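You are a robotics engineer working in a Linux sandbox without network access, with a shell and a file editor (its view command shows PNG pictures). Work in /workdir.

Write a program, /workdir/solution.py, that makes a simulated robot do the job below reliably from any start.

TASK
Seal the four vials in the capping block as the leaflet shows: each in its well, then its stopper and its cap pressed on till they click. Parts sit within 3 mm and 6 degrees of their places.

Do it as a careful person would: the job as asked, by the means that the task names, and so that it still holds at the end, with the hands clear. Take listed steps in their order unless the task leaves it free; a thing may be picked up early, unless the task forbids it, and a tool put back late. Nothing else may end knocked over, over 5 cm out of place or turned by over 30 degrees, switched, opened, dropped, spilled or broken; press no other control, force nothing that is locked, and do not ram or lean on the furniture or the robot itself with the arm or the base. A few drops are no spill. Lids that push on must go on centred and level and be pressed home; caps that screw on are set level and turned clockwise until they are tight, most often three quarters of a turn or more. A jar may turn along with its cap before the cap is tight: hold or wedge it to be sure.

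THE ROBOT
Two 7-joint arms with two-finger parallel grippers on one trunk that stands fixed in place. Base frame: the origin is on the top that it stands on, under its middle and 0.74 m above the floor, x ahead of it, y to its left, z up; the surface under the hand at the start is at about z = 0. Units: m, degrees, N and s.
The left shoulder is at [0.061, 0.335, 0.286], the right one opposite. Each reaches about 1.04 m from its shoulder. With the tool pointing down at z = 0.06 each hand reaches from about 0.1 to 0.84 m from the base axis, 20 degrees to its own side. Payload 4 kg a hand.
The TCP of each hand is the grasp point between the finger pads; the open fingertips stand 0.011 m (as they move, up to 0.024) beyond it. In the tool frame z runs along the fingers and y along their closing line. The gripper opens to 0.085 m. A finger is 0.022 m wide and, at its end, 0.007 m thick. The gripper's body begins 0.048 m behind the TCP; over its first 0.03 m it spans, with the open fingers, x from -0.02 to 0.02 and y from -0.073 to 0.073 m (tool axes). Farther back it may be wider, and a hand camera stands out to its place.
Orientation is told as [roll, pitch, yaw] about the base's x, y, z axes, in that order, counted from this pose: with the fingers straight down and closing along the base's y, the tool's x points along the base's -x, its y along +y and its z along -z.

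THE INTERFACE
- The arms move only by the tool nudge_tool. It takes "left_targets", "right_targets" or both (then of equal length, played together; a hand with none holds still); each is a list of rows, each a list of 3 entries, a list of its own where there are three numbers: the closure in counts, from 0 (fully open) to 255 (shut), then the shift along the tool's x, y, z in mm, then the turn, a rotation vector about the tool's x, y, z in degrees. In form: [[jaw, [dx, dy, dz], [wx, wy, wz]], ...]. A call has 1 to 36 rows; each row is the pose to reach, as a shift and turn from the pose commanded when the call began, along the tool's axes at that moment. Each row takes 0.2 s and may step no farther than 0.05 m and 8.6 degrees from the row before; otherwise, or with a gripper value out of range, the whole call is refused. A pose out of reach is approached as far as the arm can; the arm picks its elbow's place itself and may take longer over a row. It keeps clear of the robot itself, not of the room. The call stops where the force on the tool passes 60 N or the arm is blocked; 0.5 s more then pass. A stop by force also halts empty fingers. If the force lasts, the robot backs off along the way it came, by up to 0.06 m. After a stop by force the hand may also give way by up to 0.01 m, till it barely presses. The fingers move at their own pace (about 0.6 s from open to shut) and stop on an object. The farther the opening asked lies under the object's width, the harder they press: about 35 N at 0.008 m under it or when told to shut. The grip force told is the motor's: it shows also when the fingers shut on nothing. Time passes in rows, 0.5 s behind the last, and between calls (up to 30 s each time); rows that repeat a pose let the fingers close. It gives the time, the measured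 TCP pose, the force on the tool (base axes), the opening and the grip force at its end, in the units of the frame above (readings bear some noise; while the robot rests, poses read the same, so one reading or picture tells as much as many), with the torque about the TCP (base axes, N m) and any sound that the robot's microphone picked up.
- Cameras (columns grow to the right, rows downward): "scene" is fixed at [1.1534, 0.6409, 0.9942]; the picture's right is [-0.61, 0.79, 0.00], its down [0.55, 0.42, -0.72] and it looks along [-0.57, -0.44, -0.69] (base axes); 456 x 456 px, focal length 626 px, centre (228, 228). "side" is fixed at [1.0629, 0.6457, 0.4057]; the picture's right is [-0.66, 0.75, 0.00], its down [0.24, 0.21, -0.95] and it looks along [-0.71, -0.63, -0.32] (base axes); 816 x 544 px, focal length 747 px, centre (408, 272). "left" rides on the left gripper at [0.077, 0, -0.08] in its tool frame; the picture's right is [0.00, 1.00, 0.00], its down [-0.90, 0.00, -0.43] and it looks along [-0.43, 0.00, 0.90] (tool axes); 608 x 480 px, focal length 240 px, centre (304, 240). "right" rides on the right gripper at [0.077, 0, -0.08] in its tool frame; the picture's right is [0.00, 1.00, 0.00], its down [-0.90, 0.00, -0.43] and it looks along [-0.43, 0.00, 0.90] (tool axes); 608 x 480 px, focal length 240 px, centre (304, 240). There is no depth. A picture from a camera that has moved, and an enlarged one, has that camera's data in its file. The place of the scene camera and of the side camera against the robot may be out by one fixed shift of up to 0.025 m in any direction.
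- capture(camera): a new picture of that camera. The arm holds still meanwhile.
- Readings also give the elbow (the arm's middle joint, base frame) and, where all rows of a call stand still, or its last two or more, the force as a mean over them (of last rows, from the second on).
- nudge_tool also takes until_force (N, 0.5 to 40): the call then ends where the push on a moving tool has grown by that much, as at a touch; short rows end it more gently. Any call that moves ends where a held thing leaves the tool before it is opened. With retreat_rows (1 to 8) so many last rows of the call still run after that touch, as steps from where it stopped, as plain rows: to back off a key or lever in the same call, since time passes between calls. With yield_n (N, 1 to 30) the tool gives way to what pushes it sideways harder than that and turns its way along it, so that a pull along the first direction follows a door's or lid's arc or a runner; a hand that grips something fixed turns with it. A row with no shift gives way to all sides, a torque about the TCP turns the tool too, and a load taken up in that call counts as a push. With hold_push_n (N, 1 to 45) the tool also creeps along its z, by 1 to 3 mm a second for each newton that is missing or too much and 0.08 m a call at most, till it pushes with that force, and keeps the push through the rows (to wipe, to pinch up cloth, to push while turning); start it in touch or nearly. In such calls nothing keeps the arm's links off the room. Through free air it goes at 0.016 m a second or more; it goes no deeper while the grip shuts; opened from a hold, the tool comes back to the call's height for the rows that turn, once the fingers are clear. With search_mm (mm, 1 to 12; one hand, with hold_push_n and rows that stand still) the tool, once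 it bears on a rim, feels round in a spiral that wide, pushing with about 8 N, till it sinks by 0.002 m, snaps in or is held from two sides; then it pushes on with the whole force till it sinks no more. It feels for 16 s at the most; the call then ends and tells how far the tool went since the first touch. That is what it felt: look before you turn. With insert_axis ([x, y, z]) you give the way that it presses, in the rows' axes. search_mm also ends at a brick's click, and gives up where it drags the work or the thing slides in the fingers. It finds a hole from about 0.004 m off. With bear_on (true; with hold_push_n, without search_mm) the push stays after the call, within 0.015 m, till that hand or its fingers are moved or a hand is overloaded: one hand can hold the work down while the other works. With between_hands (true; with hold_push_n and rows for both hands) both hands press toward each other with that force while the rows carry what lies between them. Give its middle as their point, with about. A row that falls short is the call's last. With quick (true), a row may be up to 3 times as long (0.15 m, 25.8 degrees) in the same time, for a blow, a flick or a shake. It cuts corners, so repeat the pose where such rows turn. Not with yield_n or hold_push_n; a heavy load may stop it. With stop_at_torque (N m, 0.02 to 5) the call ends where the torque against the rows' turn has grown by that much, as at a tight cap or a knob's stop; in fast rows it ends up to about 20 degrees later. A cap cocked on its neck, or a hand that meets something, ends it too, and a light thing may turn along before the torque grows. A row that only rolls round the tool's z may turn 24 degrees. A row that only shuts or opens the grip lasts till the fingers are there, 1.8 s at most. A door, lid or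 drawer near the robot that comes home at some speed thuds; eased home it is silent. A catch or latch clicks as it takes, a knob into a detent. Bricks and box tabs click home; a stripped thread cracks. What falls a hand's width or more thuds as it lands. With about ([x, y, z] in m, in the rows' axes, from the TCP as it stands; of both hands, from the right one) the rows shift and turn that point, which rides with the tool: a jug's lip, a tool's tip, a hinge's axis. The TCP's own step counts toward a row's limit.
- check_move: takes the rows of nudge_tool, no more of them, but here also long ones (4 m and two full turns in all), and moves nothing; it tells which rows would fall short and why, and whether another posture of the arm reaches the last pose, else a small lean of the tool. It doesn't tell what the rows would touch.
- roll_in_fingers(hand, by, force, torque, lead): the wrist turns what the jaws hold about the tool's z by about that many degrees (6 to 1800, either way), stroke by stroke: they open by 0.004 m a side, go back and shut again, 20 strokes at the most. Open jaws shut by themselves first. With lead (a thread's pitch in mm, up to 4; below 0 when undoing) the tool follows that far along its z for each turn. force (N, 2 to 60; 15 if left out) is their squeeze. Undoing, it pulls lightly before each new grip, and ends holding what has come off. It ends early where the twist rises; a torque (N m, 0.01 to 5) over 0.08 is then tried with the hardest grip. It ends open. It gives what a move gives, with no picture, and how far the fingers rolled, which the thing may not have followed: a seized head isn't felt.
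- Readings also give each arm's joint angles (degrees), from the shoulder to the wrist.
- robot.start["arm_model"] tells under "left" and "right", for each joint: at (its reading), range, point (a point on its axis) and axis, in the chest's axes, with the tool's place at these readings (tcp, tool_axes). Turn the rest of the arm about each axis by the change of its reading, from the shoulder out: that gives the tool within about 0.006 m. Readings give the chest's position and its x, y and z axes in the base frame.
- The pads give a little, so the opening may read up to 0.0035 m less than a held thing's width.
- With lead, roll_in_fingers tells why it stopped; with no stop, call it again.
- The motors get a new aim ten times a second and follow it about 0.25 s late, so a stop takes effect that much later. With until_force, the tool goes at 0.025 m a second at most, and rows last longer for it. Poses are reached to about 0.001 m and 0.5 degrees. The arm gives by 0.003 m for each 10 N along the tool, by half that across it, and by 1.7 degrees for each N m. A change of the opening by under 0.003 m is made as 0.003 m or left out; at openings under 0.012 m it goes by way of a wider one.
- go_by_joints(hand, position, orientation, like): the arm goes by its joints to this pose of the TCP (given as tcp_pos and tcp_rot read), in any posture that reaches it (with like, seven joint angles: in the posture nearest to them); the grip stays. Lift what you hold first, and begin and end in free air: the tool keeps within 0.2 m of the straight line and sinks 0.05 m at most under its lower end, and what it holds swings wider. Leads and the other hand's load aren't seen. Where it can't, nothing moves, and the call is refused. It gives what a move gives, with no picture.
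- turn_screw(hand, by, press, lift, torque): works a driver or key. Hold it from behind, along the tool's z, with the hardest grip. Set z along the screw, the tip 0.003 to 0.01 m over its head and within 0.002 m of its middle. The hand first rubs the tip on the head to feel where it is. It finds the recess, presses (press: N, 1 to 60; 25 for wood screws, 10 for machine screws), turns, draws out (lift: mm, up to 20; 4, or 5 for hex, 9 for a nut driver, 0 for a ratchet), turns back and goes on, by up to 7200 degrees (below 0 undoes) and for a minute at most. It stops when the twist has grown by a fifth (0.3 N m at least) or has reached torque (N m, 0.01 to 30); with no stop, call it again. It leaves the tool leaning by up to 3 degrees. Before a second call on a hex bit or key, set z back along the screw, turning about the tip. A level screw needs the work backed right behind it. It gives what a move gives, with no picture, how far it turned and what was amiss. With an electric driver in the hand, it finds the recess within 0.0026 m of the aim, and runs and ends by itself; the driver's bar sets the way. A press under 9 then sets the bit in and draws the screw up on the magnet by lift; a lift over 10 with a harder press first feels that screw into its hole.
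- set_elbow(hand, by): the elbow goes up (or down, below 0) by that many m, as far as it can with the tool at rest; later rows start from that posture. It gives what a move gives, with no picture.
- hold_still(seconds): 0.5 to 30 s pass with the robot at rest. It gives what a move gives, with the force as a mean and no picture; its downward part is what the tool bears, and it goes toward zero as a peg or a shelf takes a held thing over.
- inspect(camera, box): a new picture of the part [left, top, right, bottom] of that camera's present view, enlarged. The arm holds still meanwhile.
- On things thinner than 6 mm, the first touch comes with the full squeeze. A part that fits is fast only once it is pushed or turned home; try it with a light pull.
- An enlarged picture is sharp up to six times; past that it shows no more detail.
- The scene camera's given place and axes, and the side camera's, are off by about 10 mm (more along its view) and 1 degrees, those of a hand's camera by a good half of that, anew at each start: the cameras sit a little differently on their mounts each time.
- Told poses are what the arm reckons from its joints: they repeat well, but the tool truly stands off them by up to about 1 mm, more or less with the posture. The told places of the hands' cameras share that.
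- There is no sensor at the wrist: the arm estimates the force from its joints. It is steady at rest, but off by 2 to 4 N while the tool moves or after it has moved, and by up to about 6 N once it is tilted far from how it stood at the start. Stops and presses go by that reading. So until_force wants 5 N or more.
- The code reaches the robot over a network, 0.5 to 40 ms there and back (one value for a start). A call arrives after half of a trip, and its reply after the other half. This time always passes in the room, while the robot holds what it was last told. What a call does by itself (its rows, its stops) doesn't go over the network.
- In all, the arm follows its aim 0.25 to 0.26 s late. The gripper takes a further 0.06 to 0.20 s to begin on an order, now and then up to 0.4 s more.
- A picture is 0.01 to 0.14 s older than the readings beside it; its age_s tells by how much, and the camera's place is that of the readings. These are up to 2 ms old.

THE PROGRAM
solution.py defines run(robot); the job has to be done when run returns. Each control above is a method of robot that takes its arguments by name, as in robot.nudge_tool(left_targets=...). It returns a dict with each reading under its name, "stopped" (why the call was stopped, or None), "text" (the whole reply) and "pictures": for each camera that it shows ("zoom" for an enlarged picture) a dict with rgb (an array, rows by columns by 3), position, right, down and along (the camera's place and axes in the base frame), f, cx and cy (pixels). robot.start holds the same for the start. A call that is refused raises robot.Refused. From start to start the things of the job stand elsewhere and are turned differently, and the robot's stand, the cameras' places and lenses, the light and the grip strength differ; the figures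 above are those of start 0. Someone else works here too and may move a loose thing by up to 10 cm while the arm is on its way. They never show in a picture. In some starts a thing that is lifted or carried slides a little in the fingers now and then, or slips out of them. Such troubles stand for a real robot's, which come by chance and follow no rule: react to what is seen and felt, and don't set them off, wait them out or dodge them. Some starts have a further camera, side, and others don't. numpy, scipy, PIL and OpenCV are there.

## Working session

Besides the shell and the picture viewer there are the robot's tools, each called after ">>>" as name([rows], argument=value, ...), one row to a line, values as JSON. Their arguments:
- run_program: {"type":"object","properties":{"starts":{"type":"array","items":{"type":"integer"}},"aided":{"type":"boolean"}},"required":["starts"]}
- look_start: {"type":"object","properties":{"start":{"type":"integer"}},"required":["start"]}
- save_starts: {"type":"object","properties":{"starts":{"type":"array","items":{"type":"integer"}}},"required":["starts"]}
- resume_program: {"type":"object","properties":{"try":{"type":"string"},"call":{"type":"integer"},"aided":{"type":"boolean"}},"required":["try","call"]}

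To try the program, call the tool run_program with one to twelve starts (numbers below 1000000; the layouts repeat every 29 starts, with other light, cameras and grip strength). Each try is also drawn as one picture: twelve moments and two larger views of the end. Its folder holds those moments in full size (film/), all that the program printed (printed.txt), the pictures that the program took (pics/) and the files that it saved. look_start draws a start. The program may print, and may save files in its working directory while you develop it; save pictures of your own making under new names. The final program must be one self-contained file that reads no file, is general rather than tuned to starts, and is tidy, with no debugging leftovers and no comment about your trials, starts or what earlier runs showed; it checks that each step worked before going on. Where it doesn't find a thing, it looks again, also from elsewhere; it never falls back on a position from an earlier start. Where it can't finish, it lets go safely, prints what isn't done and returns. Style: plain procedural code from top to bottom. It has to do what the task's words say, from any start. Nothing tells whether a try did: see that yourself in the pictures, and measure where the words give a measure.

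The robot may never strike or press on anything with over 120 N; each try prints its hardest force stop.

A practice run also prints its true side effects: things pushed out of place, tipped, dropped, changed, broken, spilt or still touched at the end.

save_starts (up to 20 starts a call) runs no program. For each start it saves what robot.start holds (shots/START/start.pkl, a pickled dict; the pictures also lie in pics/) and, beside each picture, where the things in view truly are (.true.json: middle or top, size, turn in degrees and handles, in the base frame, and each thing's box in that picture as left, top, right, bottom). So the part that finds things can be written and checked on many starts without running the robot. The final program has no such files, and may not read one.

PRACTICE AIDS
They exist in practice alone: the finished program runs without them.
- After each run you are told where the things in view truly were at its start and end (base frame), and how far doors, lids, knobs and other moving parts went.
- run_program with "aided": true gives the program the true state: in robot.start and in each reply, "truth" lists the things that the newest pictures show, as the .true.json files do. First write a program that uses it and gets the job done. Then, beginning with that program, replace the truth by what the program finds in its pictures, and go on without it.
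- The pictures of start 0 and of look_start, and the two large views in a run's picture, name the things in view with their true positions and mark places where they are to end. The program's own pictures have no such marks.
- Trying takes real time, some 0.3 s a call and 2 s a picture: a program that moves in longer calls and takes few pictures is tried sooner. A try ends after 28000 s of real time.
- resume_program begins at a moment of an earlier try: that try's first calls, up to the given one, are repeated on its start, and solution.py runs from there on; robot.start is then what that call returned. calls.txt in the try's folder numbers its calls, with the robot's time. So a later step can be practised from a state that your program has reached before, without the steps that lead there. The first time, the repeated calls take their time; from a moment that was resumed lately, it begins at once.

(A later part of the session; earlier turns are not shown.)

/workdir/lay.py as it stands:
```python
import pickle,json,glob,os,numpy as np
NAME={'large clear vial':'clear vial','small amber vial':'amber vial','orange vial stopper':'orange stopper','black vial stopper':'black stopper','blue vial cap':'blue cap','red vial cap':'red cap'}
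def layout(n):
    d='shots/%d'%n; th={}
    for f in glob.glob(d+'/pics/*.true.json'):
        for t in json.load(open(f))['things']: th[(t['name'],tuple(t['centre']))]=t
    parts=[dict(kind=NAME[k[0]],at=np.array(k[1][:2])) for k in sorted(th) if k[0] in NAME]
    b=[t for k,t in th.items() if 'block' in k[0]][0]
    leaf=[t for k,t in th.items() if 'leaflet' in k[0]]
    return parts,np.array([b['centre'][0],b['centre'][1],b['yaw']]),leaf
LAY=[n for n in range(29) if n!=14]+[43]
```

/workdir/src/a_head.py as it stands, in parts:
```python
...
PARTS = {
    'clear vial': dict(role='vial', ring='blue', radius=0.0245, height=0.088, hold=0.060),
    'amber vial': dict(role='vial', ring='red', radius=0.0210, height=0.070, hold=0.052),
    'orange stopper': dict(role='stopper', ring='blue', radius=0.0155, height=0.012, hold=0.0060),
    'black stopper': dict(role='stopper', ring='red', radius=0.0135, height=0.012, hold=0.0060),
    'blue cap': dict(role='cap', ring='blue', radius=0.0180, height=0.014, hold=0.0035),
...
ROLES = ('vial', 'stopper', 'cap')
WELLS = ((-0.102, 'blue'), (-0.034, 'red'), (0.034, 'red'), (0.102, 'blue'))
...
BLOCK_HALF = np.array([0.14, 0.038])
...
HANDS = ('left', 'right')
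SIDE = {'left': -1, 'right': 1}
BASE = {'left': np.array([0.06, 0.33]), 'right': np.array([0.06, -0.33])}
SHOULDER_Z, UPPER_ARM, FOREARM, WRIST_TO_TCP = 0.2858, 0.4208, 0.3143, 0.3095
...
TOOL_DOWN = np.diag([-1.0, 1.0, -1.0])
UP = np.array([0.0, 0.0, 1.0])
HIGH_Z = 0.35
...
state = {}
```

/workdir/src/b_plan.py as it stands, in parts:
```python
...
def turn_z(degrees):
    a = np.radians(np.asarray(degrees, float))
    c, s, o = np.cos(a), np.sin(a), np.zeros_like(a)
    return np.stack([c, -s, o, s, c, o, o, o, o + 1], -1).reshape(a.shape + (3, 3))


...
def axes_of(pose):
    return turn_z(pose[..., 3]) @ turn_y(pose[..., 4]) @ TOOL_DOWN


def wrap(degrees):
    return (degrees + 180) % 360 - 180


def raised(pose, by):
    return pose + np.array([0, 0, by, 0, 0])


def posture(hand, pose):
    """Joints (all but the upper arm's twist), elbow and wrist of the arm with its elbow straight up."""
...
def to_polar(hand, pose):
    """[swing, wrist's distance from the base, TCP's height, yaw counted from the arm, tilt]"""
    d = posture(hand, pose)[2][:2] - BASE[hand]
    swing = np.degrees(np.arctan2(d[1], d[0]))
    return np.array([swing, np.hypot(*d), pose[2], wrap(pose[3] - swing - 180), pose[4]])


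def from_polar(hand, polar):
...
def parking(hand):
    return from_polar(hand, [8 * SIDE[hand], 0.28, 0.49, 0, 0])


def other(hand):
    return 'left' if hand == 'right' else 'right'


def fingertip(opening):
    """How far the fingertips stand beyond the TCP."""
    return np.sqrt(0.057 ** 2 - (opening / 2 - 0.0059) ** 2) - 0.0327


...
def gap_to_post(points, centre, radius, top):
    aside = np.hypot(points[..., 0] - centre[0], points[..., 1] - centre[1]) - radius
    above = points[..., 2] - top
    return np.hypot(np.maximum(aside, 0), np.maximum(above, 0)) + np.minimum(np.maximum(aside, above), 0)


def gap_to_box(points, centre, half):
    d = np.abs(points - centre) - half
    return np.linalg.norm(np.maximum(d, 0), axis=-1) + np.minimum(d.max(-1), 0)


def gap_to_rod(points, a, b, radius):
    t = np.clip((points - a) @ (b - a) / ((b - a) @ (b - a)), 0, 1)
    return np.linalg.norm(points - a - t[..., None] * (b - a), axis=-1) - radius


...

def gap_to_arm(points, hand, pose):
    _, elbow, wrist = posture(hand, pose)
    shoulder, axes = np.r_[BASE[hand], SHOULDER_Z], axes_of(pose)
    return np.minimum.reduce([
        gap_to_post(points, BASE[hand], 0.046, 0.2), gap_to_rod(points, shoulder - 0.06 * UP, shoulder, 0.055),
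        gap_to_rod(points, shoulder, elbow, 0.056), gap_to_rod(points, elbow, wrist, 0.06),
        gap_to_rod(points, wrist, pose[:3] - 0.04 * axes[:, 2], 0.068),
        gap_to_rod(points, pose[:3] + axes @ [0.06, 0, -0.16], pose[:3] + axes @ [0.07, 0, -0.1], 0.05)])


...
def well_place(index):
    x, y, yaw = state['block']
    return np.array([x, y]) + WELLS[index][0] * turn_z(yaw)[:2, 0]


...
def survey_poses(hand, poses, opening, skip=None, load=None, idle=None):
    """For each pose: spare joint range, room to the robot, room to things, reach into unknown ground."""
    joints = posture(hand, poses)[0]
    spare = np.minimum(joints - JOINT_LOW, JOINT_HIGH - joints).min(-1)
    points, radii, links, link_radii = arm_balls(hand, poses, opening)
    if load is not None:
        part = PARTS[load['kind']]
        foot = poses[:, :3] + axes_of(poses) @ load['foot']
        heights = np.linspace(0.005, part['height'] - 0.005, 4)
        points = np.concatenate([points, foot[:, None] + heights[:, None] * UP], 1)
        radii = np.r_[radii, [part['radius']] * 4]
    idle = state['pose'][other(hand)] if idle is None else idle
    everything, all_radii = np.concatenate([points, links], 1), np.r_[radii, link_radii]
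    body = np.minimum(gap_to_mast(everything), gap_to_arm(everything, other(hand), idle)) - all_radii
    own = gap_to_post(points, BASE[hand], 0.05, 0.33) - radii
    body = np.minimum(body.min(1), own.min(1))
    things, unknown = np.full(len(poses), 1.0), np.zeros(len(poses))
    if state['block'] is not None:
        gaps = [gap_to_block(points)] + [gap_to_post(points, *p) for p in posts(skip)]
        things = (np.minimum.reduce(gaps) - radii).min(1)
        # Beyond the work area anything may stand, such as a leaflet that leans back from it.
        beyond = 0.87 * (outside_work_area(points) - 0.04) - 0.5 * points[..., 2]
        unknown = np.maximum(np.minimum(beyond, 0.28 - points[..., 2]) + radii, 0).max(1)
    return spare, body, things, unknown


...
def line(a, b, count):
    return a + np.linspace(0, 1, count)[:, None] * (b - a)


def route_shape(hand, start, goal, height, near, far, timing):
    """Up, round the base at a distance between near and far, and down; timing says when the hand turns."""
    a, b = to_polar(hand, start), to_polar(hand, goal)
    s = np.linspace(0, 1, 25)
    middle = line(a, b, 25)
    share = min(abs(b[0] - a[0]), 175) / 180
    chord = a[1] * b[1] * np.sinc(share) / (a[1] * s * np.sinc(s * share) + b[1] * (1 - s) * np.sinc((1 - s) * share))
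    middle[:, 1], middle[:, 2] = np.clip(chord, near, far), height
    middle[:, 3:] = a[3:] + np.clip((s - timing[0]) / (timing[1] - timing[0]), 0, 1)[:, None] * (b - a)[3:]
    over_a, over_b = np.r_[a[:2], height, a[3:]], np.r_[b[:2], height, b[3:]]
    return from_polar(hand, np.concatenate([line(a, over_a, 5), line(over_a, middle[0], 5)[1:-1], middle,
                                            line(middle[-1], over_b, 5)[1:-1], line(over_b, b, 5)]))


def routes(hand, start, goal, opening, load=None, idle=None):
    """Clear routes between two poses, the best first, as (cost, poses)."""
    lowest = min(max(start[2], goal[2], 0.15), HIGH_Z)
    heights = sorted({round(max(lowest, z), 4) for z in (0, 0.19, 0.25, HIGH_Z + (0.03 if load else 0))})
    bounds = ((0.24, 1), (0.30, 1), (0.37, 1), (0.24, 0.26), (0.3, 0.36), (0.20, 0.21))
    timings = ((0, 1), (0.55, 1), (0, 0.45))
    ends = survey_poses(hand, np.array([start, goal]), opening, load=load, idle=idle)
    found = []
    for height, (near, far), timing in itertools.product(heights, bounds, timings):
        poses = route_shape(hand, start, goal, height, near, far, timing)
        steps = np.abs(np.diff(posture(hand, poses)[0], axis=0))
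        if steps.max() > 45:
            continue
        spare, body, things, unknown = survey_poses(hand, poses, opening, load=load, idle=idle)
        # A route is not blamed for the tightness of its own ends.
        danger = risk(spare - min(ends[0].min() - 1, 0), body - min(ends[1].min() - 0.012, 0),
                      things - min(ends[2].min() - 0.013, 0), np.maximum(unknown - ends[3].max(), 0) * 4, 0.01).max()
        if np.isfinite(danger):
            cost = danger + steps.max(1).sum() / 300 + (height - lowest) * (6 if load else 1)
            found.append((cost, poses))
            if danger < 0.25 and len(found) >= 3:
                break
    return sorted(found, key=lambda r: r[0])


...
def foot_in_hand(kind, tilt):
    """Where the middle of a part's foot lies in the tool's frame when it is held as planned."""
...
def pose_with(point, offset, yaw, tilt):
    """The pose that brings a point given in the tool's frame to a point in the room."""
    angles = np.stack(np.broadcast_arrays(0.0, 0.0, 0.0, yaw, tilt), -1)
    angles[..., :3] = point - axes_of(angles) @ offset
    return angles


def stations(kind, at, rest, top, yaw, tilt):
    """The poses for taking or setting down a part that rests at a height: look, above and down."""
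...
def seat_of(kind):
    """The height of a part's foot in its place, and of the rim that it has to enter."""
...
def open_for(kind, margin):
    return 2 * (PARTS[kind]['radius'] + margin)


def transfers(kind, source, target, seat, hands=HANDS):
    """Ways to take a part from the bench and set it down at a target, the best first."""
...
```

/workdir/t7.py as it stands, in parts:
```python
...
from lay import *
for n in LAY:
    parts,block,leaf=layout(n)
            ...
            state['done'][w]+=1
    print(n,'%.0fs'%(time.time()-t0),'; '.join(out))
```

View /workdir/v/c.png

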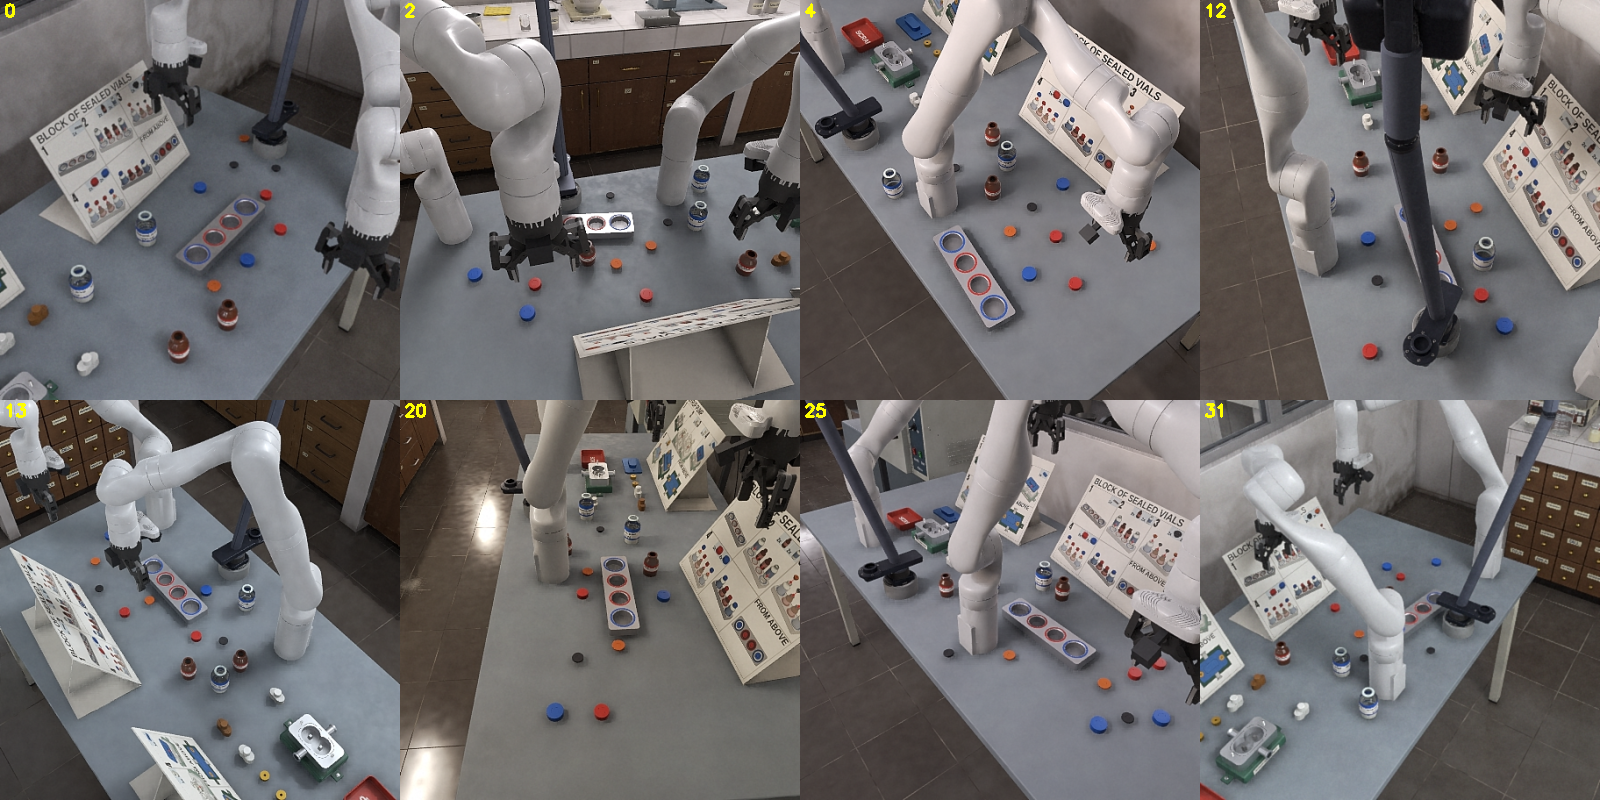

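```bash
sleep 100; cat /tmp/bash_jobs.1000/66afc332d791/stdout
```

```text
0 21s 
1 24s clear vial(0.73,0.02)->3 NOROUTE
2 25s clear vial(0.20,0.35)->3 NOROUTE; clear vial(0.05,0.43)->0 l-33 c6.0 r1.4/2.1 z0.19; black stopper(0.17,0.28)->1 NOROUTE
3 20s clear vial(0.73,-0.04)->3 NOROUTE
4 12s amber vial(0.19,-0.39)->2 r-24 c4.3 r1.2/1.3 z0.15; clear vial(-0.02,-0.23)->3 NOROUTE; black stopper(0.15,-0.26)->2 r-33 c4.1 r1.2/0.8 z0.15
5 22s amber vial(0.16,0.38)->1 l-33 c6.6 r1.2/1.7 z0.19; blue cap(0.18,-0.39)->0 NOROUTE
6 20s amber vial(0.66,0.04)->1 NOROUTE; red cap(0.07,0.07)->2 r-12 c3.1 r1.5/2.2 z0.19
7 19s amber vial(0.04,0.24)->2 r-12 c4.5 r2.3/2.9 z0.19
8 15s clear vial(0.12,0.24)->3 r-24 c3.7 r1.4/1.6 z0.19
9 17s amber vial(0.15,0.43)->1 l-24 c4.4 r1.3/1.7 z0.19; red cap(0.07,0.05)->2 r-24 c3.5 r1.4/2.6 z0.16
10 22s black stopper(0.27,-0.40)->2 NOROUTE; red cap(0.18,-0.29)->1 NOROUTE
11 26s black stopper(0.24,-0.39)->2 NOROUTE; orange stopper(0.18,-0.41)->0 NOROUTE
12 21s clear vial(0.19,0.39)->3 l-24 c4.1 r1.2/1.3 z0.15; red cap(-0.10,0.11)->1 r-24 c3.6 r2.3/0.4 z0.16
13 25s clear vial(0.30,0.31)->3 l-12 c1.7 r1.1/2.5 z0.19; amber vial(0.22,0.29)->1 NOROUTE; blue cap(0.24,-0.37)->3 NOROUTE
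15 16s clear vial(0.34,-0.25)->0 NOROUTE; amber vial(0.14,-0.10)->2 r-12 c3.1 r1.3/1.9 z0.19
16 22s clear vial(0.66,0.02)->3 NOROUTE
17 21s clear vial(0.77,0.02)->3 r24 c3.1 r1.3/1.4 z0.15; blue cap(0.10,0.02)->3 r-24 c3.5 r1.3/2.6 z0.18
18 22s red cap(0.07,0.06)->2 r-24 c3.3 r1.4/1.8 z0.16
19 28s clear vial(0.19,0.42)->0 NOROUTE; amber vial(0.23,0.33)->1 NOROUTE; orange stopper(0.08,0.02)->3 NOROUTE
20 16s clear vial(0.17,-0.04)->0 l0 c1.0 r1.3/2.8 z0.15; amber vial(0.09,-0.24)->1 l-12 c4.3 r2.2/2.8 z0.19; orange stopper(0.16,-0.34)->0 NOROUTE; red cap(0.14,-0.42)->1 r-33 c4.7 r1.4/0.9 z0.15
21 29s amber vial(0.23,0.33)->2 NOROUTE; blue cap(0.17,-0.28)->0 NOROUTE
22 25s orange stopper(0.26,-0.26)->3 NOROUTE; blue cap(0.19,-0.37)->3 NOROUTE
23 21s amber vial(0.07,0.23)->2 r-12 c3.8 r2.1/2.7 z0.19; red cap(0.10,-0.03)->1 l12 c4.0 r1.5/2.0 z0.16
24 21s 
25 17s amber vial(0.36,-0.33)->2 r-12 c3.2 r1.1/1.4 z0.15; orange stopper(0.08,-0.42)->0 r-33 c4.7 r1.4/1.3 z0.17; black stopper(-0.03,-0.32)->1 NOROUTE
26 22s black stopper(0.27,0.31)->1 NOROUTE
27 24s clear vial(0.74,0.05)->3 NOROUTE
28 22s clear vial(0.10,0.42)->3 l-33 c6.1 r1.3/1.4 z0.15; orange stopper(0.26,0.34)->3 NOROUTE; red cap(0.18,-0.31)->1 l12 c3.1 r1.6/2.5 z0.16
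43 18s black stopper(-0.05,0.41)->1 l-24 c4.3 r1.6/1.7 z0.15
```

```bash
cd /workdir && python - <<'E'
s=open('/workdir/src/b_plan.py').read()
a=s.index('def route_shape'); b=s.index('def routes')
s=s[:a]+'''def route_shape(hand, start, goal, height, near, far, timing):
    """Up, round the base at a distance between near and far, and down; timing says when the hand turns."""
    a, b = to_polar(hand, start), to_polar(hand, goal)
    s = np.linspace(0, 1, 21)
    middle = line(a, b, len(s))
    share = min(abs(b[0] - a[0]), 175) / 180
    chord = a[1] * b[1] * np.sinc(share) / (a[1] * s * np.sinc(s * share) + b[1] * (1 - s) * np.sinc((1 - s) * share))
    middle[:, 1], middle[:, 2] = np.clip(chord, near, far), np.maximum(middle[:, 2], height)
    middle[:, 3:] = a[3:] + np.clip((s - timing[0]) / (timing[1] - timing[0]), 0, 1)[:, None] * (b - a)[3:]
    over_a, over_b = np.r_[a[:2], middle[0, 2], a[3:]], np.r_[b[:2], middle[-1, 2], b[3:]]
    polar = np.concatenate([line(a, over_a, 4), line(over_a, middle[0], 6)[1:-1], middle,
                            line(middle[-1], over_b, 6)[1:-1], line(over_b, b, 4)])
    in_reach = SHOULDER_Z + np.sqrt(np.maximum(0.726 ** 2 - polar[:, 1] ** 2, 0))
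    polar[1:-1, 2] = np.minimum(polar[:, 2], in_reach - WRIST_TO_TCP * np.cos(np.radians(polar[:, 4])))[1:-1]
    return from_polar(hand, polar)


'''+s[b:]
s=s.replace("""    lowest = min(max(start[2], goal[2], 0.15), HIGH_Z)
    heights = sorted({round(max(lowest, z), 4) for z in (0, 0.19, 0.25, HIGH_Z + (0.03 if load else 0))})""","""    heights = (0.15, 0.19, 0.25, HIGH_Z + (0.03 if load else 0))""")
s=s.replace("(height - lowest) * (6 if load else 1)","height * (4 if load else 1)")
s=s.replace("""    body = np.minimum(body.min(1), own.min(1))""","""    body = np.minimum(body.min(1), own.min(1))""")
s=s.replace("own = gap_to_post(points, BASE[hand], 0.05, 0.33) - radii","own = gap_to_base(points, hand) - radii")
s=s.replace("""def gap_to_arm(points""","""def gap_to_base(points, hand):
    return np.minimum.reduce([gap_to_post(points, BASE[hand], 0.046, 0.2),
                              gap_to_rod(points, np.r_[BASE[hand], 0.22], np.r_[BASE[hand], SHOULDER_Z], 0.055),
                              gap_to_box(points, np.r_[BASE[hand] - [0.03, 0], 0.04], np.array([0.024, 0.022, 0.055]))])


def gap_to_arm(points""")
s=s.replace("""        gap_to_post(points, BASE[hand], 0.046, 0.2), gap_to_rod(points, shoulder - 0.06 * UP, shoulder, 0.055),
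        gap_to_rod(points, shoulder, elbow, 0.056), gap_to_rod(points, elbow, wrist, 0.06),""","""        gap_to_base(points, hand), gap_to_rod(points, shoulder, elbow, 0.056), gap_to_rod(points, elbow, wrist, 0.06),""")
open('/workdir/src/b_plan.py','w').write(s)
t=open('/workdir/t7.py').read()
t=t.replace("for n in LAY:","for n in [int(a) for a in sys.argv[1:]] or LAY:").replace("print(n,","print(n,flush=True,*[").replace("'; '.join(out))","'; '.join(out)])").replace("print(n,flush=True,*[","print(flush=True,*[n,")
open('/workdir/t7.py','w').write(t)
E
export OMP_NUM_THREADS=1 OPENBLAS_NUM_THREADS=1
python t7.py 1 2 3 4 5 6 10 11 13 > v/a.txt & python t7.py 15 16 19 20 21 22 25 26 28 > v/b.txt; wait; cat v/a.txt v/b.txt
```

```text
1 25s clear vial(0.73,0.02)->3 r12 c1.5 r1.1/2.0 z0.15; blue cap(0.26,0.20)->0 r0 c0.7 r1.1/2.4 z0.18
2 22s clear vial(0.20,0.35)->3 r0 c1.1 r2.3/2.4 z0.15; clear vial(0.05,0.43)->0 l-33 c5.9 r1.2/2.6 z0.19; black stopper(0.17,0.28)->1 r-12 c1.9 r2.0/2.5 z0.16; blue cap(0.23,-0.27)->0 l0 c0.8 r2.2/3.2 z0.18
3 21s red cap(0.23,0.26)->1 r0 c0.7 r1.9/3.0 z0.16
4 18s amber vial(0.30,-0.24)->1 r-12 c2.4 r1.0/2.0 z0.15; amber vial(0.19,-0.39)->2 r-24 c4.3 r1.0/1.9 z0.15; clear vial(-0.02,-0.23)->3 NOROUTE; black stopper(0.15,-0.26)->2 r-33 c4.1 r1.1/1.4 z0.15
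5 23s amber vial(0.16,0.38)->1 l-33 c6.6 r1.0/2.2 z0.19; blue cap(0.18,-0.39)->0 l-12 c2.0 r2.2/2.8 z0.18
6 21s amber vial(0.66,0.04)->1 l0 c1.2 r1.1/2.0 z0.19; red cap(0.07,0.07)->2 r-12 c3.1 r1.4/2.8 z0.19
10 32s clear vial(0.23,0.23)->3 r12 c1.9 r1.1/2.3 z0.19; red cap(0.18,-0.29)->1 NOROUTE
11 30s amber vial(0.20,0.23)->1 r0 c1.8 r1.1/2.2 z0.15; amber vial(0.30,0.21)->2 l0 c2.1 r1.1/2.0 z0.19; black stopper(0.24,-0.39)->2 l12 c1.7 r1.2/2.5 z0.15; orange stopper(0.18,-0.41)->0 l-12 c1.9 r2.1/2.6 z0.17
13 22s clear vial(0.30,0.31)->3 l-12 c1.7 r1.0/3.0 z0.19; amber vial(0.22,0.29)->1 r0 c2.0 r1.2/2.3 z0.15; black stopper(0.39,-0.19)->2 l0 c0.8 r1.8/2.7 z0.16; blue cap(0.24,-0.37)->3 l0 c1.3 r2.5/2.6 z0.18
15 14s amber vial(0.25,-0.09)->1 l0 c1.7 r1.4/2.0 z0.15; clear vial(0.34,-0.25)->0 l12 c2.0 r1.1/3.2 z0.15; amber vial(0.14,-0.10)->2 r-12 c3.1 r1.0/2.4 z0.19
16 23s 
19 20s clear vial(0.32,0.33)->3 l-12 c1.7 r1.0/2.0 z0.19; clear vial(0.19,0.42)->0 r12 c2.0 r3.0/2.6 z0.15; amber vial(0.23,0.33)->1 r12 c2.1 r1.1/3.5 z0.19; orange stopper(0.08,0.02)->3 r24 c5.2 r1.3/3.7 z0.38; red cap(0.05,-0.23)->1 l-12 c2.7 r1.4/2.0 z0.16
20 20s clear vial(0.17,-0.04)->0 l0 c1.0 r1.0/3.4 z0.15; clear vial(0.31,-0.18)->3 r0 c1.6 r1.0/2.2 z0.15; amber vial(0.09,-0.24)->1 l-12 c4.4 r2.0/3.3 z0.19; orange stopper(0.16,-0.34)->0 l-12 c4.9 r1.9/4.3 z0.17; red cap(0.14,-0.42)->1 r-33 c4.7 r1.2/1.5 z0.15
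21 28s amber vial(0.23,0.33)->2 r12 c2.5 r1.1/2.2 z0.15; blue cap(0.17,-0.28)->0 l-12 c1.7 r3.0/3.0 z0.18
22 28s blue cap(0.19,-0.37)->3 l0 c1.7 r2.3/2.9 z0.18
25 21s amber vial(0.10,-0.10)->1 l12 c2.7 r1.3/2.6 z0.19; amber vial(0.36,-0.33)->2 r-12 c3.2 r1.0/2.0 z0.15; orange stopper(0.08,-0.42)->0 r-33 c4.7 r1.1/1.8 z0.17; black stopper(-0.03,-0.32)->1 NOROUTE
26 25s black stopper(0.27,0.31)->1 r12 c1.6 r1.2/2.8 z0.15
28 19s clear vial(0.10,0.42)->3 l-33 c5.9 r1.0/2.0 z0.15; orange stopper(0.26,0.34)->3 r-12 c1.8 r1.8/2.2 z0.17; red cap(0.18,-0.31)->1 l-12 c1.7 r2.0/2.5 z0.16
```

```bash
cd /workdir && df -h . | tail -1; cat runs/011_start0/pics/*zoom.json | head -c 700; echo; cat runs/011_start0/calls.txt | head -5; cat > src/c_move.py <<'E'

# ---------------------------------------------------------------- moving

def tool(hand):
    """The measured place and axes of a hand's TCP."""
    reading = state['reading']
    turn = Rotation.from_euler('xyz', reading[hand + '_tcp_rot'], degrees=True).as_matrix()
    return np.array(reading[hand + '_tcp_pos']), turn @ TOOL_DOWN


def width(hand):
    return state['reading'][hand + '_grip_width']


def adopt_measured_pose(hand):
    place, axes = tool(hand)
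    upright = axes @ TOOL_DOWN
    yaw = np.degrees(np.arctan2(-upright[0, 1], upright[1, 1]))
    tilt = np.degrees(np.arctan2(-upright[2, 0], upright[2, 2]))
    state['aim'][hand], state['pose'][hand] = (place, axes), np.r_[place, yaw, tilt]


def miss(hand, pose):
    """By how many metres and degrees a hand is off a pose."""
    place, axes = tool(hand)
    return np.linalg.norm(place - pose[:3]), np.degrees(Rotation.from_matrix(axes.T @ axes_of(pose)).magnitude())


def rows_for(hand, poses):
    place, axes = state['aim'][hand]
    jaw = int(round(255 * (1 - state['opening'][hand] / 0.085)))
    shifts = 1000 * (poses[:, :3] - place) @ axes
    turns = Rotation.from_matrix(axes.T @ axes_of(poses)).as_rotvec(degrees=True)
    return [[jaw, shift.tolist(), turn.tolist()] for shift, turn in zip(shifts, turns)]


def paced(hand, poses, step=0.04):
    """A path cut into rows that are short enough for the tool and for each joint."""
    poses = poses.copy()
    poses[:, 3] = np.unwrap(poses[:, 3], period=360)
    d = np.diff(poses, axis=0)
    effort = np.maximum.reduce([np.linalg.norm(d[:, :3], axis=1) / step, np.hypot(d[:, 3], d[:, 4]) / 7.5,
                                np.abs(wrap(np.diff(posture(hand, poses)[0], axis=0))).max(1) / 10])
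    total = np.r_[0, np.cumsum(effort + 1e-9)]
    marks = np.linspace(0, total[-1], int(np.ceil(total[-1])) + 1)[1:]
    return np.stack([np.interp(marks, total, column) for column in poses.T], 1)


def send(robot, hand, poses, **options):
    """One call through the poses. Tells whether it ran to its end."""
    reply = robot.nudge_tool(**{hand + '_targets': rows_for(hand, poses)}, **options)
    state['reading'] = reply
    state['aim'][hand], state['pose'][hand] = (poses[-1, :3], axes_of(poses[-1])), poses[-1]
    off, turned = miss(hand, poses[-1])
    whole = not reply['stopped'] and off < 0.006 and turned < 3
    log('send', hand, poses[-1], len(poses), options, reply)
    if not whole:
        adopt_measured_pose(hand)
    return whole


def follow(robot, hand, poses, step=0.04, **options):
    rows = paced(hand, poses, step)
    return all(send(robot, hand, part, **options) for part in np.array_split(rows, int(np.ceil(len(rows) / 21))))


def shift_to(robot, hand, pose, step=0.04, **options):
    start = state['pose'][hand].copy()
    start[3] = pose[3] + wrap(start[3] - pose[3])
    return follow(robot, hand, line(start, pose, 8), step, **options)


def set_fingers(robot, hand, opening):
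    state['opening'][hand] = opening
    send(robot, hand, state['pose'][hand][None])


def controller_accepts(robot, hand, poses):
    rows = paced(hand, poses)
    rows = rows[np.unique(np.linspace(0, len(rows) - 1, 30).round().astype(int))]
    text = robot.check_move(**{hand + '_targets': rows_for(hand, rows)})['text']
    log('check', hand, text)
    return 'fall short' not in text


def keep_elbow_up(robot, hand):
    planned = posture(hand, state['pose'][hand])[1]
    if np.linalg.norm(planned - state['reading'][hand + '_elbow']) > 0.07:
        state['reading'] = robot.set_elbow(hand=hand, by=0.2)
        log('elbow', hand, planned, state['reading'])


def travel(robot, hand, goal, opening=None, onward=()):
    """Go to a pose by the best clear route on which the onward poses stay in reach. Tells whether it arrived."""
    for _ in range(3):
        if opening is not None:
            state['opening'][hand] = opening
        room = max(state['opening'][hand], width(hand))
        ways = routes(hand, state['pose'][hand], goal, room, state['load'][hand])[:4]
        way = next((w for _, w in ways if controller_accepts(robot, hand, np.array([*w, *onward]))), None)
        if way is None:
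            return False
        arrived = follow(robot, hand, way)
        keep_elbow_up(robot, hand)
        if arrived:
            return True
    return False


def take_turn(robot, hand):
    """Park the other arm, so that this one has the bench to itself."""
    idle = other(hand)
    if miss(idle, parking(idle))[0] > 0.02 and not travel(robot, idle, parking(idle), 0):
        raise RuntimeError('the %s arm found no way to its parking place' % idle)
    state['active'] = hand

E
cat > src/z_aided.py <<'E'

import pickle
NAME={'large clear vial':'clear vial','small amber vial':'amber vial','orange vial stopper':'orange stopper','black vial stopper':'black stopper','blue vial cap':'blue cap','red vial cap':'red cap'}
REC=[]
np.set_printoptions(precision=4,suppress=True,linewidth=200)
def log(kind,hand,*a):
    if kind=='send':
        pose,n,opt,r=a; p,ax=tool(hand)
        q=posture(hand,pose)
        print('%6.1f %s n%d %s -> %s err %s %s F%s w%.4f g%.0f elb%.3f q%s %s %s %s'%(r['time_s'],hand[0],n,opt or '',pose.round(3),((p-pose[:3])*1000).round(1),(Rotation.from_matrix(ax@axes_of(pose).T).as_rotvec(degrees=True)).round(1),r[hand+'_contact_force'],r[hand+'_grip_width'],r[hand+'_gripper_force'],np.linalg.norm(q[1]-r[hand+'_elbow']),np.round(r[hand+'_joint angles']).astype(int),r['stopped'] or '',r.get('heard') or '','OUT' if 'out of reach' in r['text'] else ''))
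    elif kind=='check':
        if 'fall short' in a[0]: print('   check',a[0][:200])
    elif kind=='elbow': print('   elbow',a[0],a[1][hand+'_elbow'],a[1][hand+'_joint angles'],a[1]['time_s'],miss(hand,state['pose'][hand]))
def shot(robot,hand,tag,**kw):
    r=robot.capture(camera=hand)
    REC.append(dict(tag=tag,hand=hand,tool=tool(hand),width=width(hand),truth=r.get('truth'),pos=r['pictures'][hand]['position'],poses=dict(state['pose']),done=list(state['done']),**kw))
    return r.get('truth',[])
def nearest(T,kind,at):
    c=[t for t in T if NAME.get(t['name'])==kind]
    return min(c,key=lambda t:np.hypot(*(np.array(t['centre'][:2])-at))) if c else None
def upd_block(T):
    for t in T:
        if 'block' in t['name']:
            b=np.array([*t['centre'][:2],t['yaw']])
            if state['block'] is not None and np.abs(b-state['block'])[:2].max()>0.0003: print('   block moved',state['block'],b)
            state['block']=b
def run(robot):
    try: job(robot)
    except RuntimeError as e: print('GAVE UP',e)
    finally: pickle.dump(REC,open('rec.pkl','wb'))
def job(robot):
    state.update(reading=robot.start,aim={},pose={},opening={h:0.085 for h in HANDS},load={h:None for h in HANDS},block=None,parts=[],done=[0]*4,active=None)
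    for h in HANDS: adopt_measured_pose(h)
    seen={}
    for h in HANDS:
        state['opening'][h]=0
        shift_to(robot,h,np.r_[state['pose'][h][:2],HIGH_Z,state['pose'][h][3:]])
    order=sorted(HANDS,key=lambda h:SIDE[h]*state['pose'][h][1])
    for h in order[::-1]:
        s=np.sign(to_polar(h,state['pose'][h])[3])
        goal=from_polar(h,[22*SIDE[h],0.31,HIGH_Z,150*s,0])
        if not travel(robot,h,goal): print('no way to survey',h)
    for h in HANDS:
        s=np.sign(to_polar(h,state['pose'][h])[3])
        for rel in np.arange(150,-151,-60)*s:
            shift_to(robot,h,from_polar(h,[22*SIDE[h],0.31,HIGH_Z,rel,0]))
            T=shot(robot,h,'survey'); upd_block(T)
            for t in T:
                if t['name'] in NAME: seen[(NAME[t['name']],tuple(np.round(t['centre'][:2],2)))]=t
    for k,t in seen.items():
        if not any(np.hypot(*(p['at']-t['centre'][:2]))<0.01 for p in state['parts']): state['parts'].append(dict(kind=k[0],at=np.array(t['centre'][:2])))
    print(len(state['parts']),'parts',state['block'])
    block=state['block']
    cor=[block[:2]+turn_z(block[2])[:2,:2]@(BLOCK_HALF*[a,b]) for a in(-1,1) for b in(-1,1)]
    state['area']=ConvexHull([p['at'] for p in state['parts']]+cor+[[0,0]]).equations
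    calibrated=set()
    for li,role in enumerate(ROLES):
        for _ in range(4):
            c=[]
            for p in state['parts']:
                if PARTS[p['kind']]['role']!=role: continue
                for w,(o,ring) in enumerate(WELLS):
                    if ring==PARTS[p['kind']]['ring'] and state['done'][w]==li:
                        c+=[dict(t,part=p,well=w) for t in transfers(p['kind'],p['at'],well_place(w),seat_of(p['kind']))]
            if not c: print('no plan'); return
            c.sort(key=lambda t:t['cost'])
            for t in c[:30]:
                p=t['part']; k=p['kind']; h=t['hand']; w=t['well']; part=PARTS[k]
                a=stations(k,p['at'],0,part['height'],t['take'],t['tilt']); b=stations(k,well_place(w),*seat_of(k),t['put'],t['tilt'])
                keep=state['parts']; state['parts']=[q for q in keep if q is not p]
                r2=routes(h,a[1],b[0],0.05,load=dict(kind=k,foot=foot_in_hand(k,t['tilt'])),idle=parking(other(h)))
                state['parts']=keep
                if not r2: continue
                print('PLAN',k,p['at'],w,h,t['tilt'],t['take'],t['put'],round(t['cost'],1))
                take_turn(robot,h)
                if h not in calibrated:
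                    calibrated.add(h)
                    pol=to_polar(h,np.r_[state['block'][:2],0.21,0,0]); pol[1]=np.clip(pol[1],0.28,0.6)
                    s=np.sign(to_polar(h,state['pose'][h])[3])
                    for rel in (135*s,45*s,-45*s,-135*s):
                        pol[3]=rel
                        if travel(robot,h,from_polar(h,pol),0): shot(robot,h,'calib')
                if travel(robot,h,a[0],open_for(k,0.008),a[1:]): break
            else: print('no route'); return
            for _ in range(3):
                tr=nearest(shot(robot,h,'pick',kind=k),k,p['at'])
                moved=np.hypot(*(p['at']-tr['centre'][:2])); p['at']=np.array(tr['centre'][:2])
                a=stations(k,p['at'],0,part['height'],t['take'],t['tilt'])
                if moved<0.005: break
                print('   MOVED',moved); travel(robot,h,a[0])
            shift_to(robot,h,a[1]); shift_to(robot,h,a[2],0.012)
            set_fingers(robot,h,2*part['radius']-0.008)
            pl,ax=tool(h); foot=(np.r_[p['at'],0]-pl)@ax; foot[1]=0
            print('   foot',foot*1000,foot_in_hand(k,t['tilt'])*1000)
            state['parts']=[q for q in state['parts'] if q is not p]; state['load'][h]=dict(kind=k,foot=foot)
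            def inhand(T):
                pl,ax=tool(h); tr=nearest(T,k,pl[:2])
                if tr: print('   in hand',((np.array(tr['centre'])-part['height']/2*UP-pl)@ax-foot).round(4)*1000,'tilt',tr['tilt'])
                return tr
            inhand(shot(robot,h,'held',kind=k))
            shift_to(robot,h,a[1],0.02)
            if not travel(robot,h,b[0],None,b[1:]): print('no carry'); return
            T=shot(robot,h,'place',kind=k,well=w); upd_block(T); tr=inhand(T)
            if abs(width(h)-2*part['radius'])>0.004: print('LOST',tr); return
            at=well_place(w)
            if li: at=np.array(nearest(T,'clear vial' if part['ring']=='blue' else 'amber vial',at)['centre'][:2]); print('   vial off',(at-well_place(w))*1000)
            rest,top=seat_of(k)
            down=pose_with(np.r_[at,rest],foot,t['put'],t['tilt'])
            shift_to(robot,h,raised(down,top-rest+0.006))
            inhand(shot(robot,h,'above',kind=k,well=w))
            shift_to(robot,h,raised(down,-0.002),0.004,until_force=6)
            pl,ax=tool(h); print('   foot z',((pl+ax@foot)[2]-rest)*1000)
            set_fingers(robot,h,open_for(k,0.005)); state['load'][h]=None; state['done'][w]+=1
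            shift_to(robot,h,raised(down,0.035 if li else 0.07),0.02)
            tr=nearest(shot(robot,h,'released',kind=k,well=w),k,at); print('   released',(np.array(tr['centre'][:2])-well_place(w))*1000,tr['foot_top_z'],tr['tilt'])
            if li:
                set_fingers(robot,h,0)
                ztop=rest+part['height']
                tip=np.array([-0.011*np.sign(t['tilt']),0,fingertip(0)])
                pr=pose_with(np.r_[at,ztop],tip,t['put'],t['tilt'])
                shift_to(robot,h,raised(pr,0.004))
                shift_to(robot,h,raised(pr,-0.03),0.003,until_force=28)
                shift_to(robot,h,raised(pr,0.04),0.02)
                tr=nearest(shot(robot,h,'pressed',kind=k,well=w),k,at); print('   pressed',(np.array(tr['centre'][:2])-well_place(w))*1000,tr['foot_top_z'],tr['tilt'])
    travel(robot,h,parking(h))
E
cat src/a_head.py src/b_plan.py src/c_move.py src/z_aided.py > solution.py; python -c "import solution"
```

```text
/dev/vda        252G  1.7G   80G   3% /
{"position": [0.3991, -0.1073, 0.2235], "right": [-1.0, -0.0075, 0.0007], "down": [0.0, 0.0819, 0.9966], "along": [-0.0076, 0.9966, -0.082], "f": 811.8, "cx": 304.0, "cy": 304.2, "age_s": 0.014}{"position": [0.3991, -0.1073, 0.2235], "right": [-1.0, -0.0076, 0.0007], "down": [0.0, 0.0819, 0.9966], "along": [-0.0076, 0.9966, -0.082], "f": 365.1, "cx": 310.1, "cy": 212.7, "age_s": 0.034}{"position": [0.3991, -0.1071, 0.2234], "right": [-1.0, -0.0076, 0.0009], "down": [0.0002, 0.0818, 0.9966], "along": [-0.0077, 0.9966, -0.0818], "f": 811.8, "cx": 304.0, "cy": 304.2, "age_s": 0.044}{"position": [0.3991, -0.1071, 0.2235], "right": [-1.0, -0.0076, 0.0007], "down": [0.0, 0.082, 0.9966], "along": [
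1 1.3 s nudge_tool
2 3.2 s nudge_tool
3 8.0 s nudge_tool
4 8.7 s nudge_tool
5 9.4 s nudge_tool
```

>>> run_program(starts=[26], aided=true)

```text
start 26: the program ran to its end; ended at 69 s after 124 calls; force stops 0; side effects: none; picture: runs/013_start26/film.png
truly, at the start (base frame, m): vial capping block middle [0.2, -0.025, 0.013], turned -90.0 degrees; large clear vial middle [0.32, 0.163, 0.044], turned -138.0 degrees; small amber vial middle [0.198, 0.243, 0.035], turned -164.0 degrees; small amber vial middle [0.14, 0.17, 0.035], turned 141.0 degrees; large clear vial middle [0.347, 0.283, 0.044], turned -65.0 degrees; orange vial stopper middle [0.105, 0.076, 0.006], turned -84.0 degrees; blue vial cap middle [0.336, -0.131, 0.007], turned -40.0 degrees; black vial stopper middle [0.273, 0.311, 0.006], turned 120.0 degrees; red vial cap middle [0.384, 0.012, 0.007], turned 37.0 degrees; black vial stopper middle [0.126, -0.18, 0.006], turned -68.0 degrees; red vial cap middle [0.054, -0.091, 0.007], turned 159.0 degrees; orange vial stopper middle [0.31, -0.039, 0.006], turned 145.0 degrees; blue vial cap middle [0.288, 0.035, 0.007], turned -155.0 degrees; vial sealing leaflet middle [0.536, -0.052, 0.133], turned -92.0 degrees; cracked brown pump rotor middle [0.37, 0.415, 0.018], turned -90.0 degrees
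truly, at the end (base frame, m): vial capping block middle [0.2, -0.025, 0.013], turned -90.0 degrees; large clear vial middle [0.32, 0.163, 0.044], turned -138.0 degrees; small amber vial middle [0.198, 0.243, 0.035], turned -164.0 degrees; small amber vial middle [0.14, 0.17, 0.035], turned 141.0 degrees; large clear vial middle [0.347, 0.283, 0.044], turned -65.0 degrees; orange vial stopper middle [0.105, 0.076, 0.006], turned -84.0 degrees; blue vial cap middle [0.336, -0.131, 0.007], turned -40.0 degrees; black vial stopper middle [0.273, 0.311, 0.006], turned 120.0 degrees; red vial cap middle [0.384, 0.012, 0.007], turned 37.0 degrees; black vial stopper middle [0.126, -0.18, 0.006], turned -68.0 degrees; red vial cap middle [0.054, -0.091, 0.007], turned 159.0 degrees; orange vial stopper middle [0.31, -0.039, 0.006], turned 145.0 degrees; blue vial cap middle [0.288, 0.035, 0.007], turned -155.0 degrees; vial sealing leaflet middle [0.536, -0.052, 0.133], turned -92.0 degrees
nother posture of the arm reaches the last pose)
   check left hand would fall short: row 19, 20, 21, 22, 23, 24, 25, 26, 27 (row 19: joint 6, 7 at its end (1 is at the shoulder); short by 0.002 m and 83.0 degrees; another posture of the arm reaches the last
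PLAN clear vial [0.347 0.283] 0 left 0 -67.5 -150.0 1.2
   check left hand would fall short: row 17, 18, 19, 20, 21, 22, 23, 24 (row 17: joint 6, 7 at its end (1 is at the shoulder); short by 0.002 m and 72.0 degrees; another posture of the arm reaches the last pos
   check left hand would fall short: row 17, 18, 19, 20, 21, 22 (row 17: joint 6, 7 at its end (1 is at the shoulder); short by 0.003 m and 61.0 degrees; another posture of the arm reaches the last pose)
   check left hand would fall short: row 17, 18, 19, 20, 21, 22, 23, 24, 25 (row 17: joint 6, 7 at its end (1 is at the shoulder); short by 0.003 m and 82.0 degrees; another posture of the arm reaches the last
PLAN clear vial [0.347 0.283] 0 left 0 -67.5 -90.0 1.3
   check left hand would fall short: row 17, 18, 19, 20, 21, 22, 23, 24 (row 17: joint 6, 7 at its end (1 is at the shoulder); short by 0.002 m and 72.0 degrees; another posture of the arm reaches the last pos
   check left hand would fall short: row 17, 18, 19, 20, 21, 22 (row 17: joint 6, 7 at its end (1 is at the shoulder); short by 0.003 m and 61.0 degrees; another posture of the arm reaches the last pose)
   check left hand would fall short: row 17, 18, 19, 20, 21, 22, 23, 24, 25 (row 17: joint 6, 7 at its end (1 is at the shoulder); short by 0.003 m and 82.0 degrees; another posture of the arm reaches the last
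PLAN amber vial [0.198 0.243] 1 right 0 105.0 97.5 1.3
   check left hand would fall short: row 25, 26, 27 (row 25: joint 6, 7 at its end (1 is at the shoulder); short by 0.008 m and 143.0 degrees; another posture of the arm reaches the last pose)
   check left hand would fall short: row 26, 27, 28 (row 26: joint 6, 7 at its end (1 is at the shoulder); short by 0.008 m and 143.0 degrees; another posture of the arm reaches the last pose)
   check left hand would fall short: row 25, 26, 27 (row 25: joint 6, 7 at its end (1 is at the shoulder); short by 0.008 m and 143.0 degrees; another posture of the arm reaches the last pose)
   check left hand would fall short: row 26, 27, 28 (row 26: joint 6, 7 at its end (1 is at the shoulder); short by 0.008 m and 143.0 degrees; another posture of the arm reaches the last pose)
GAVE UP the left arm found no way to its parking place
```

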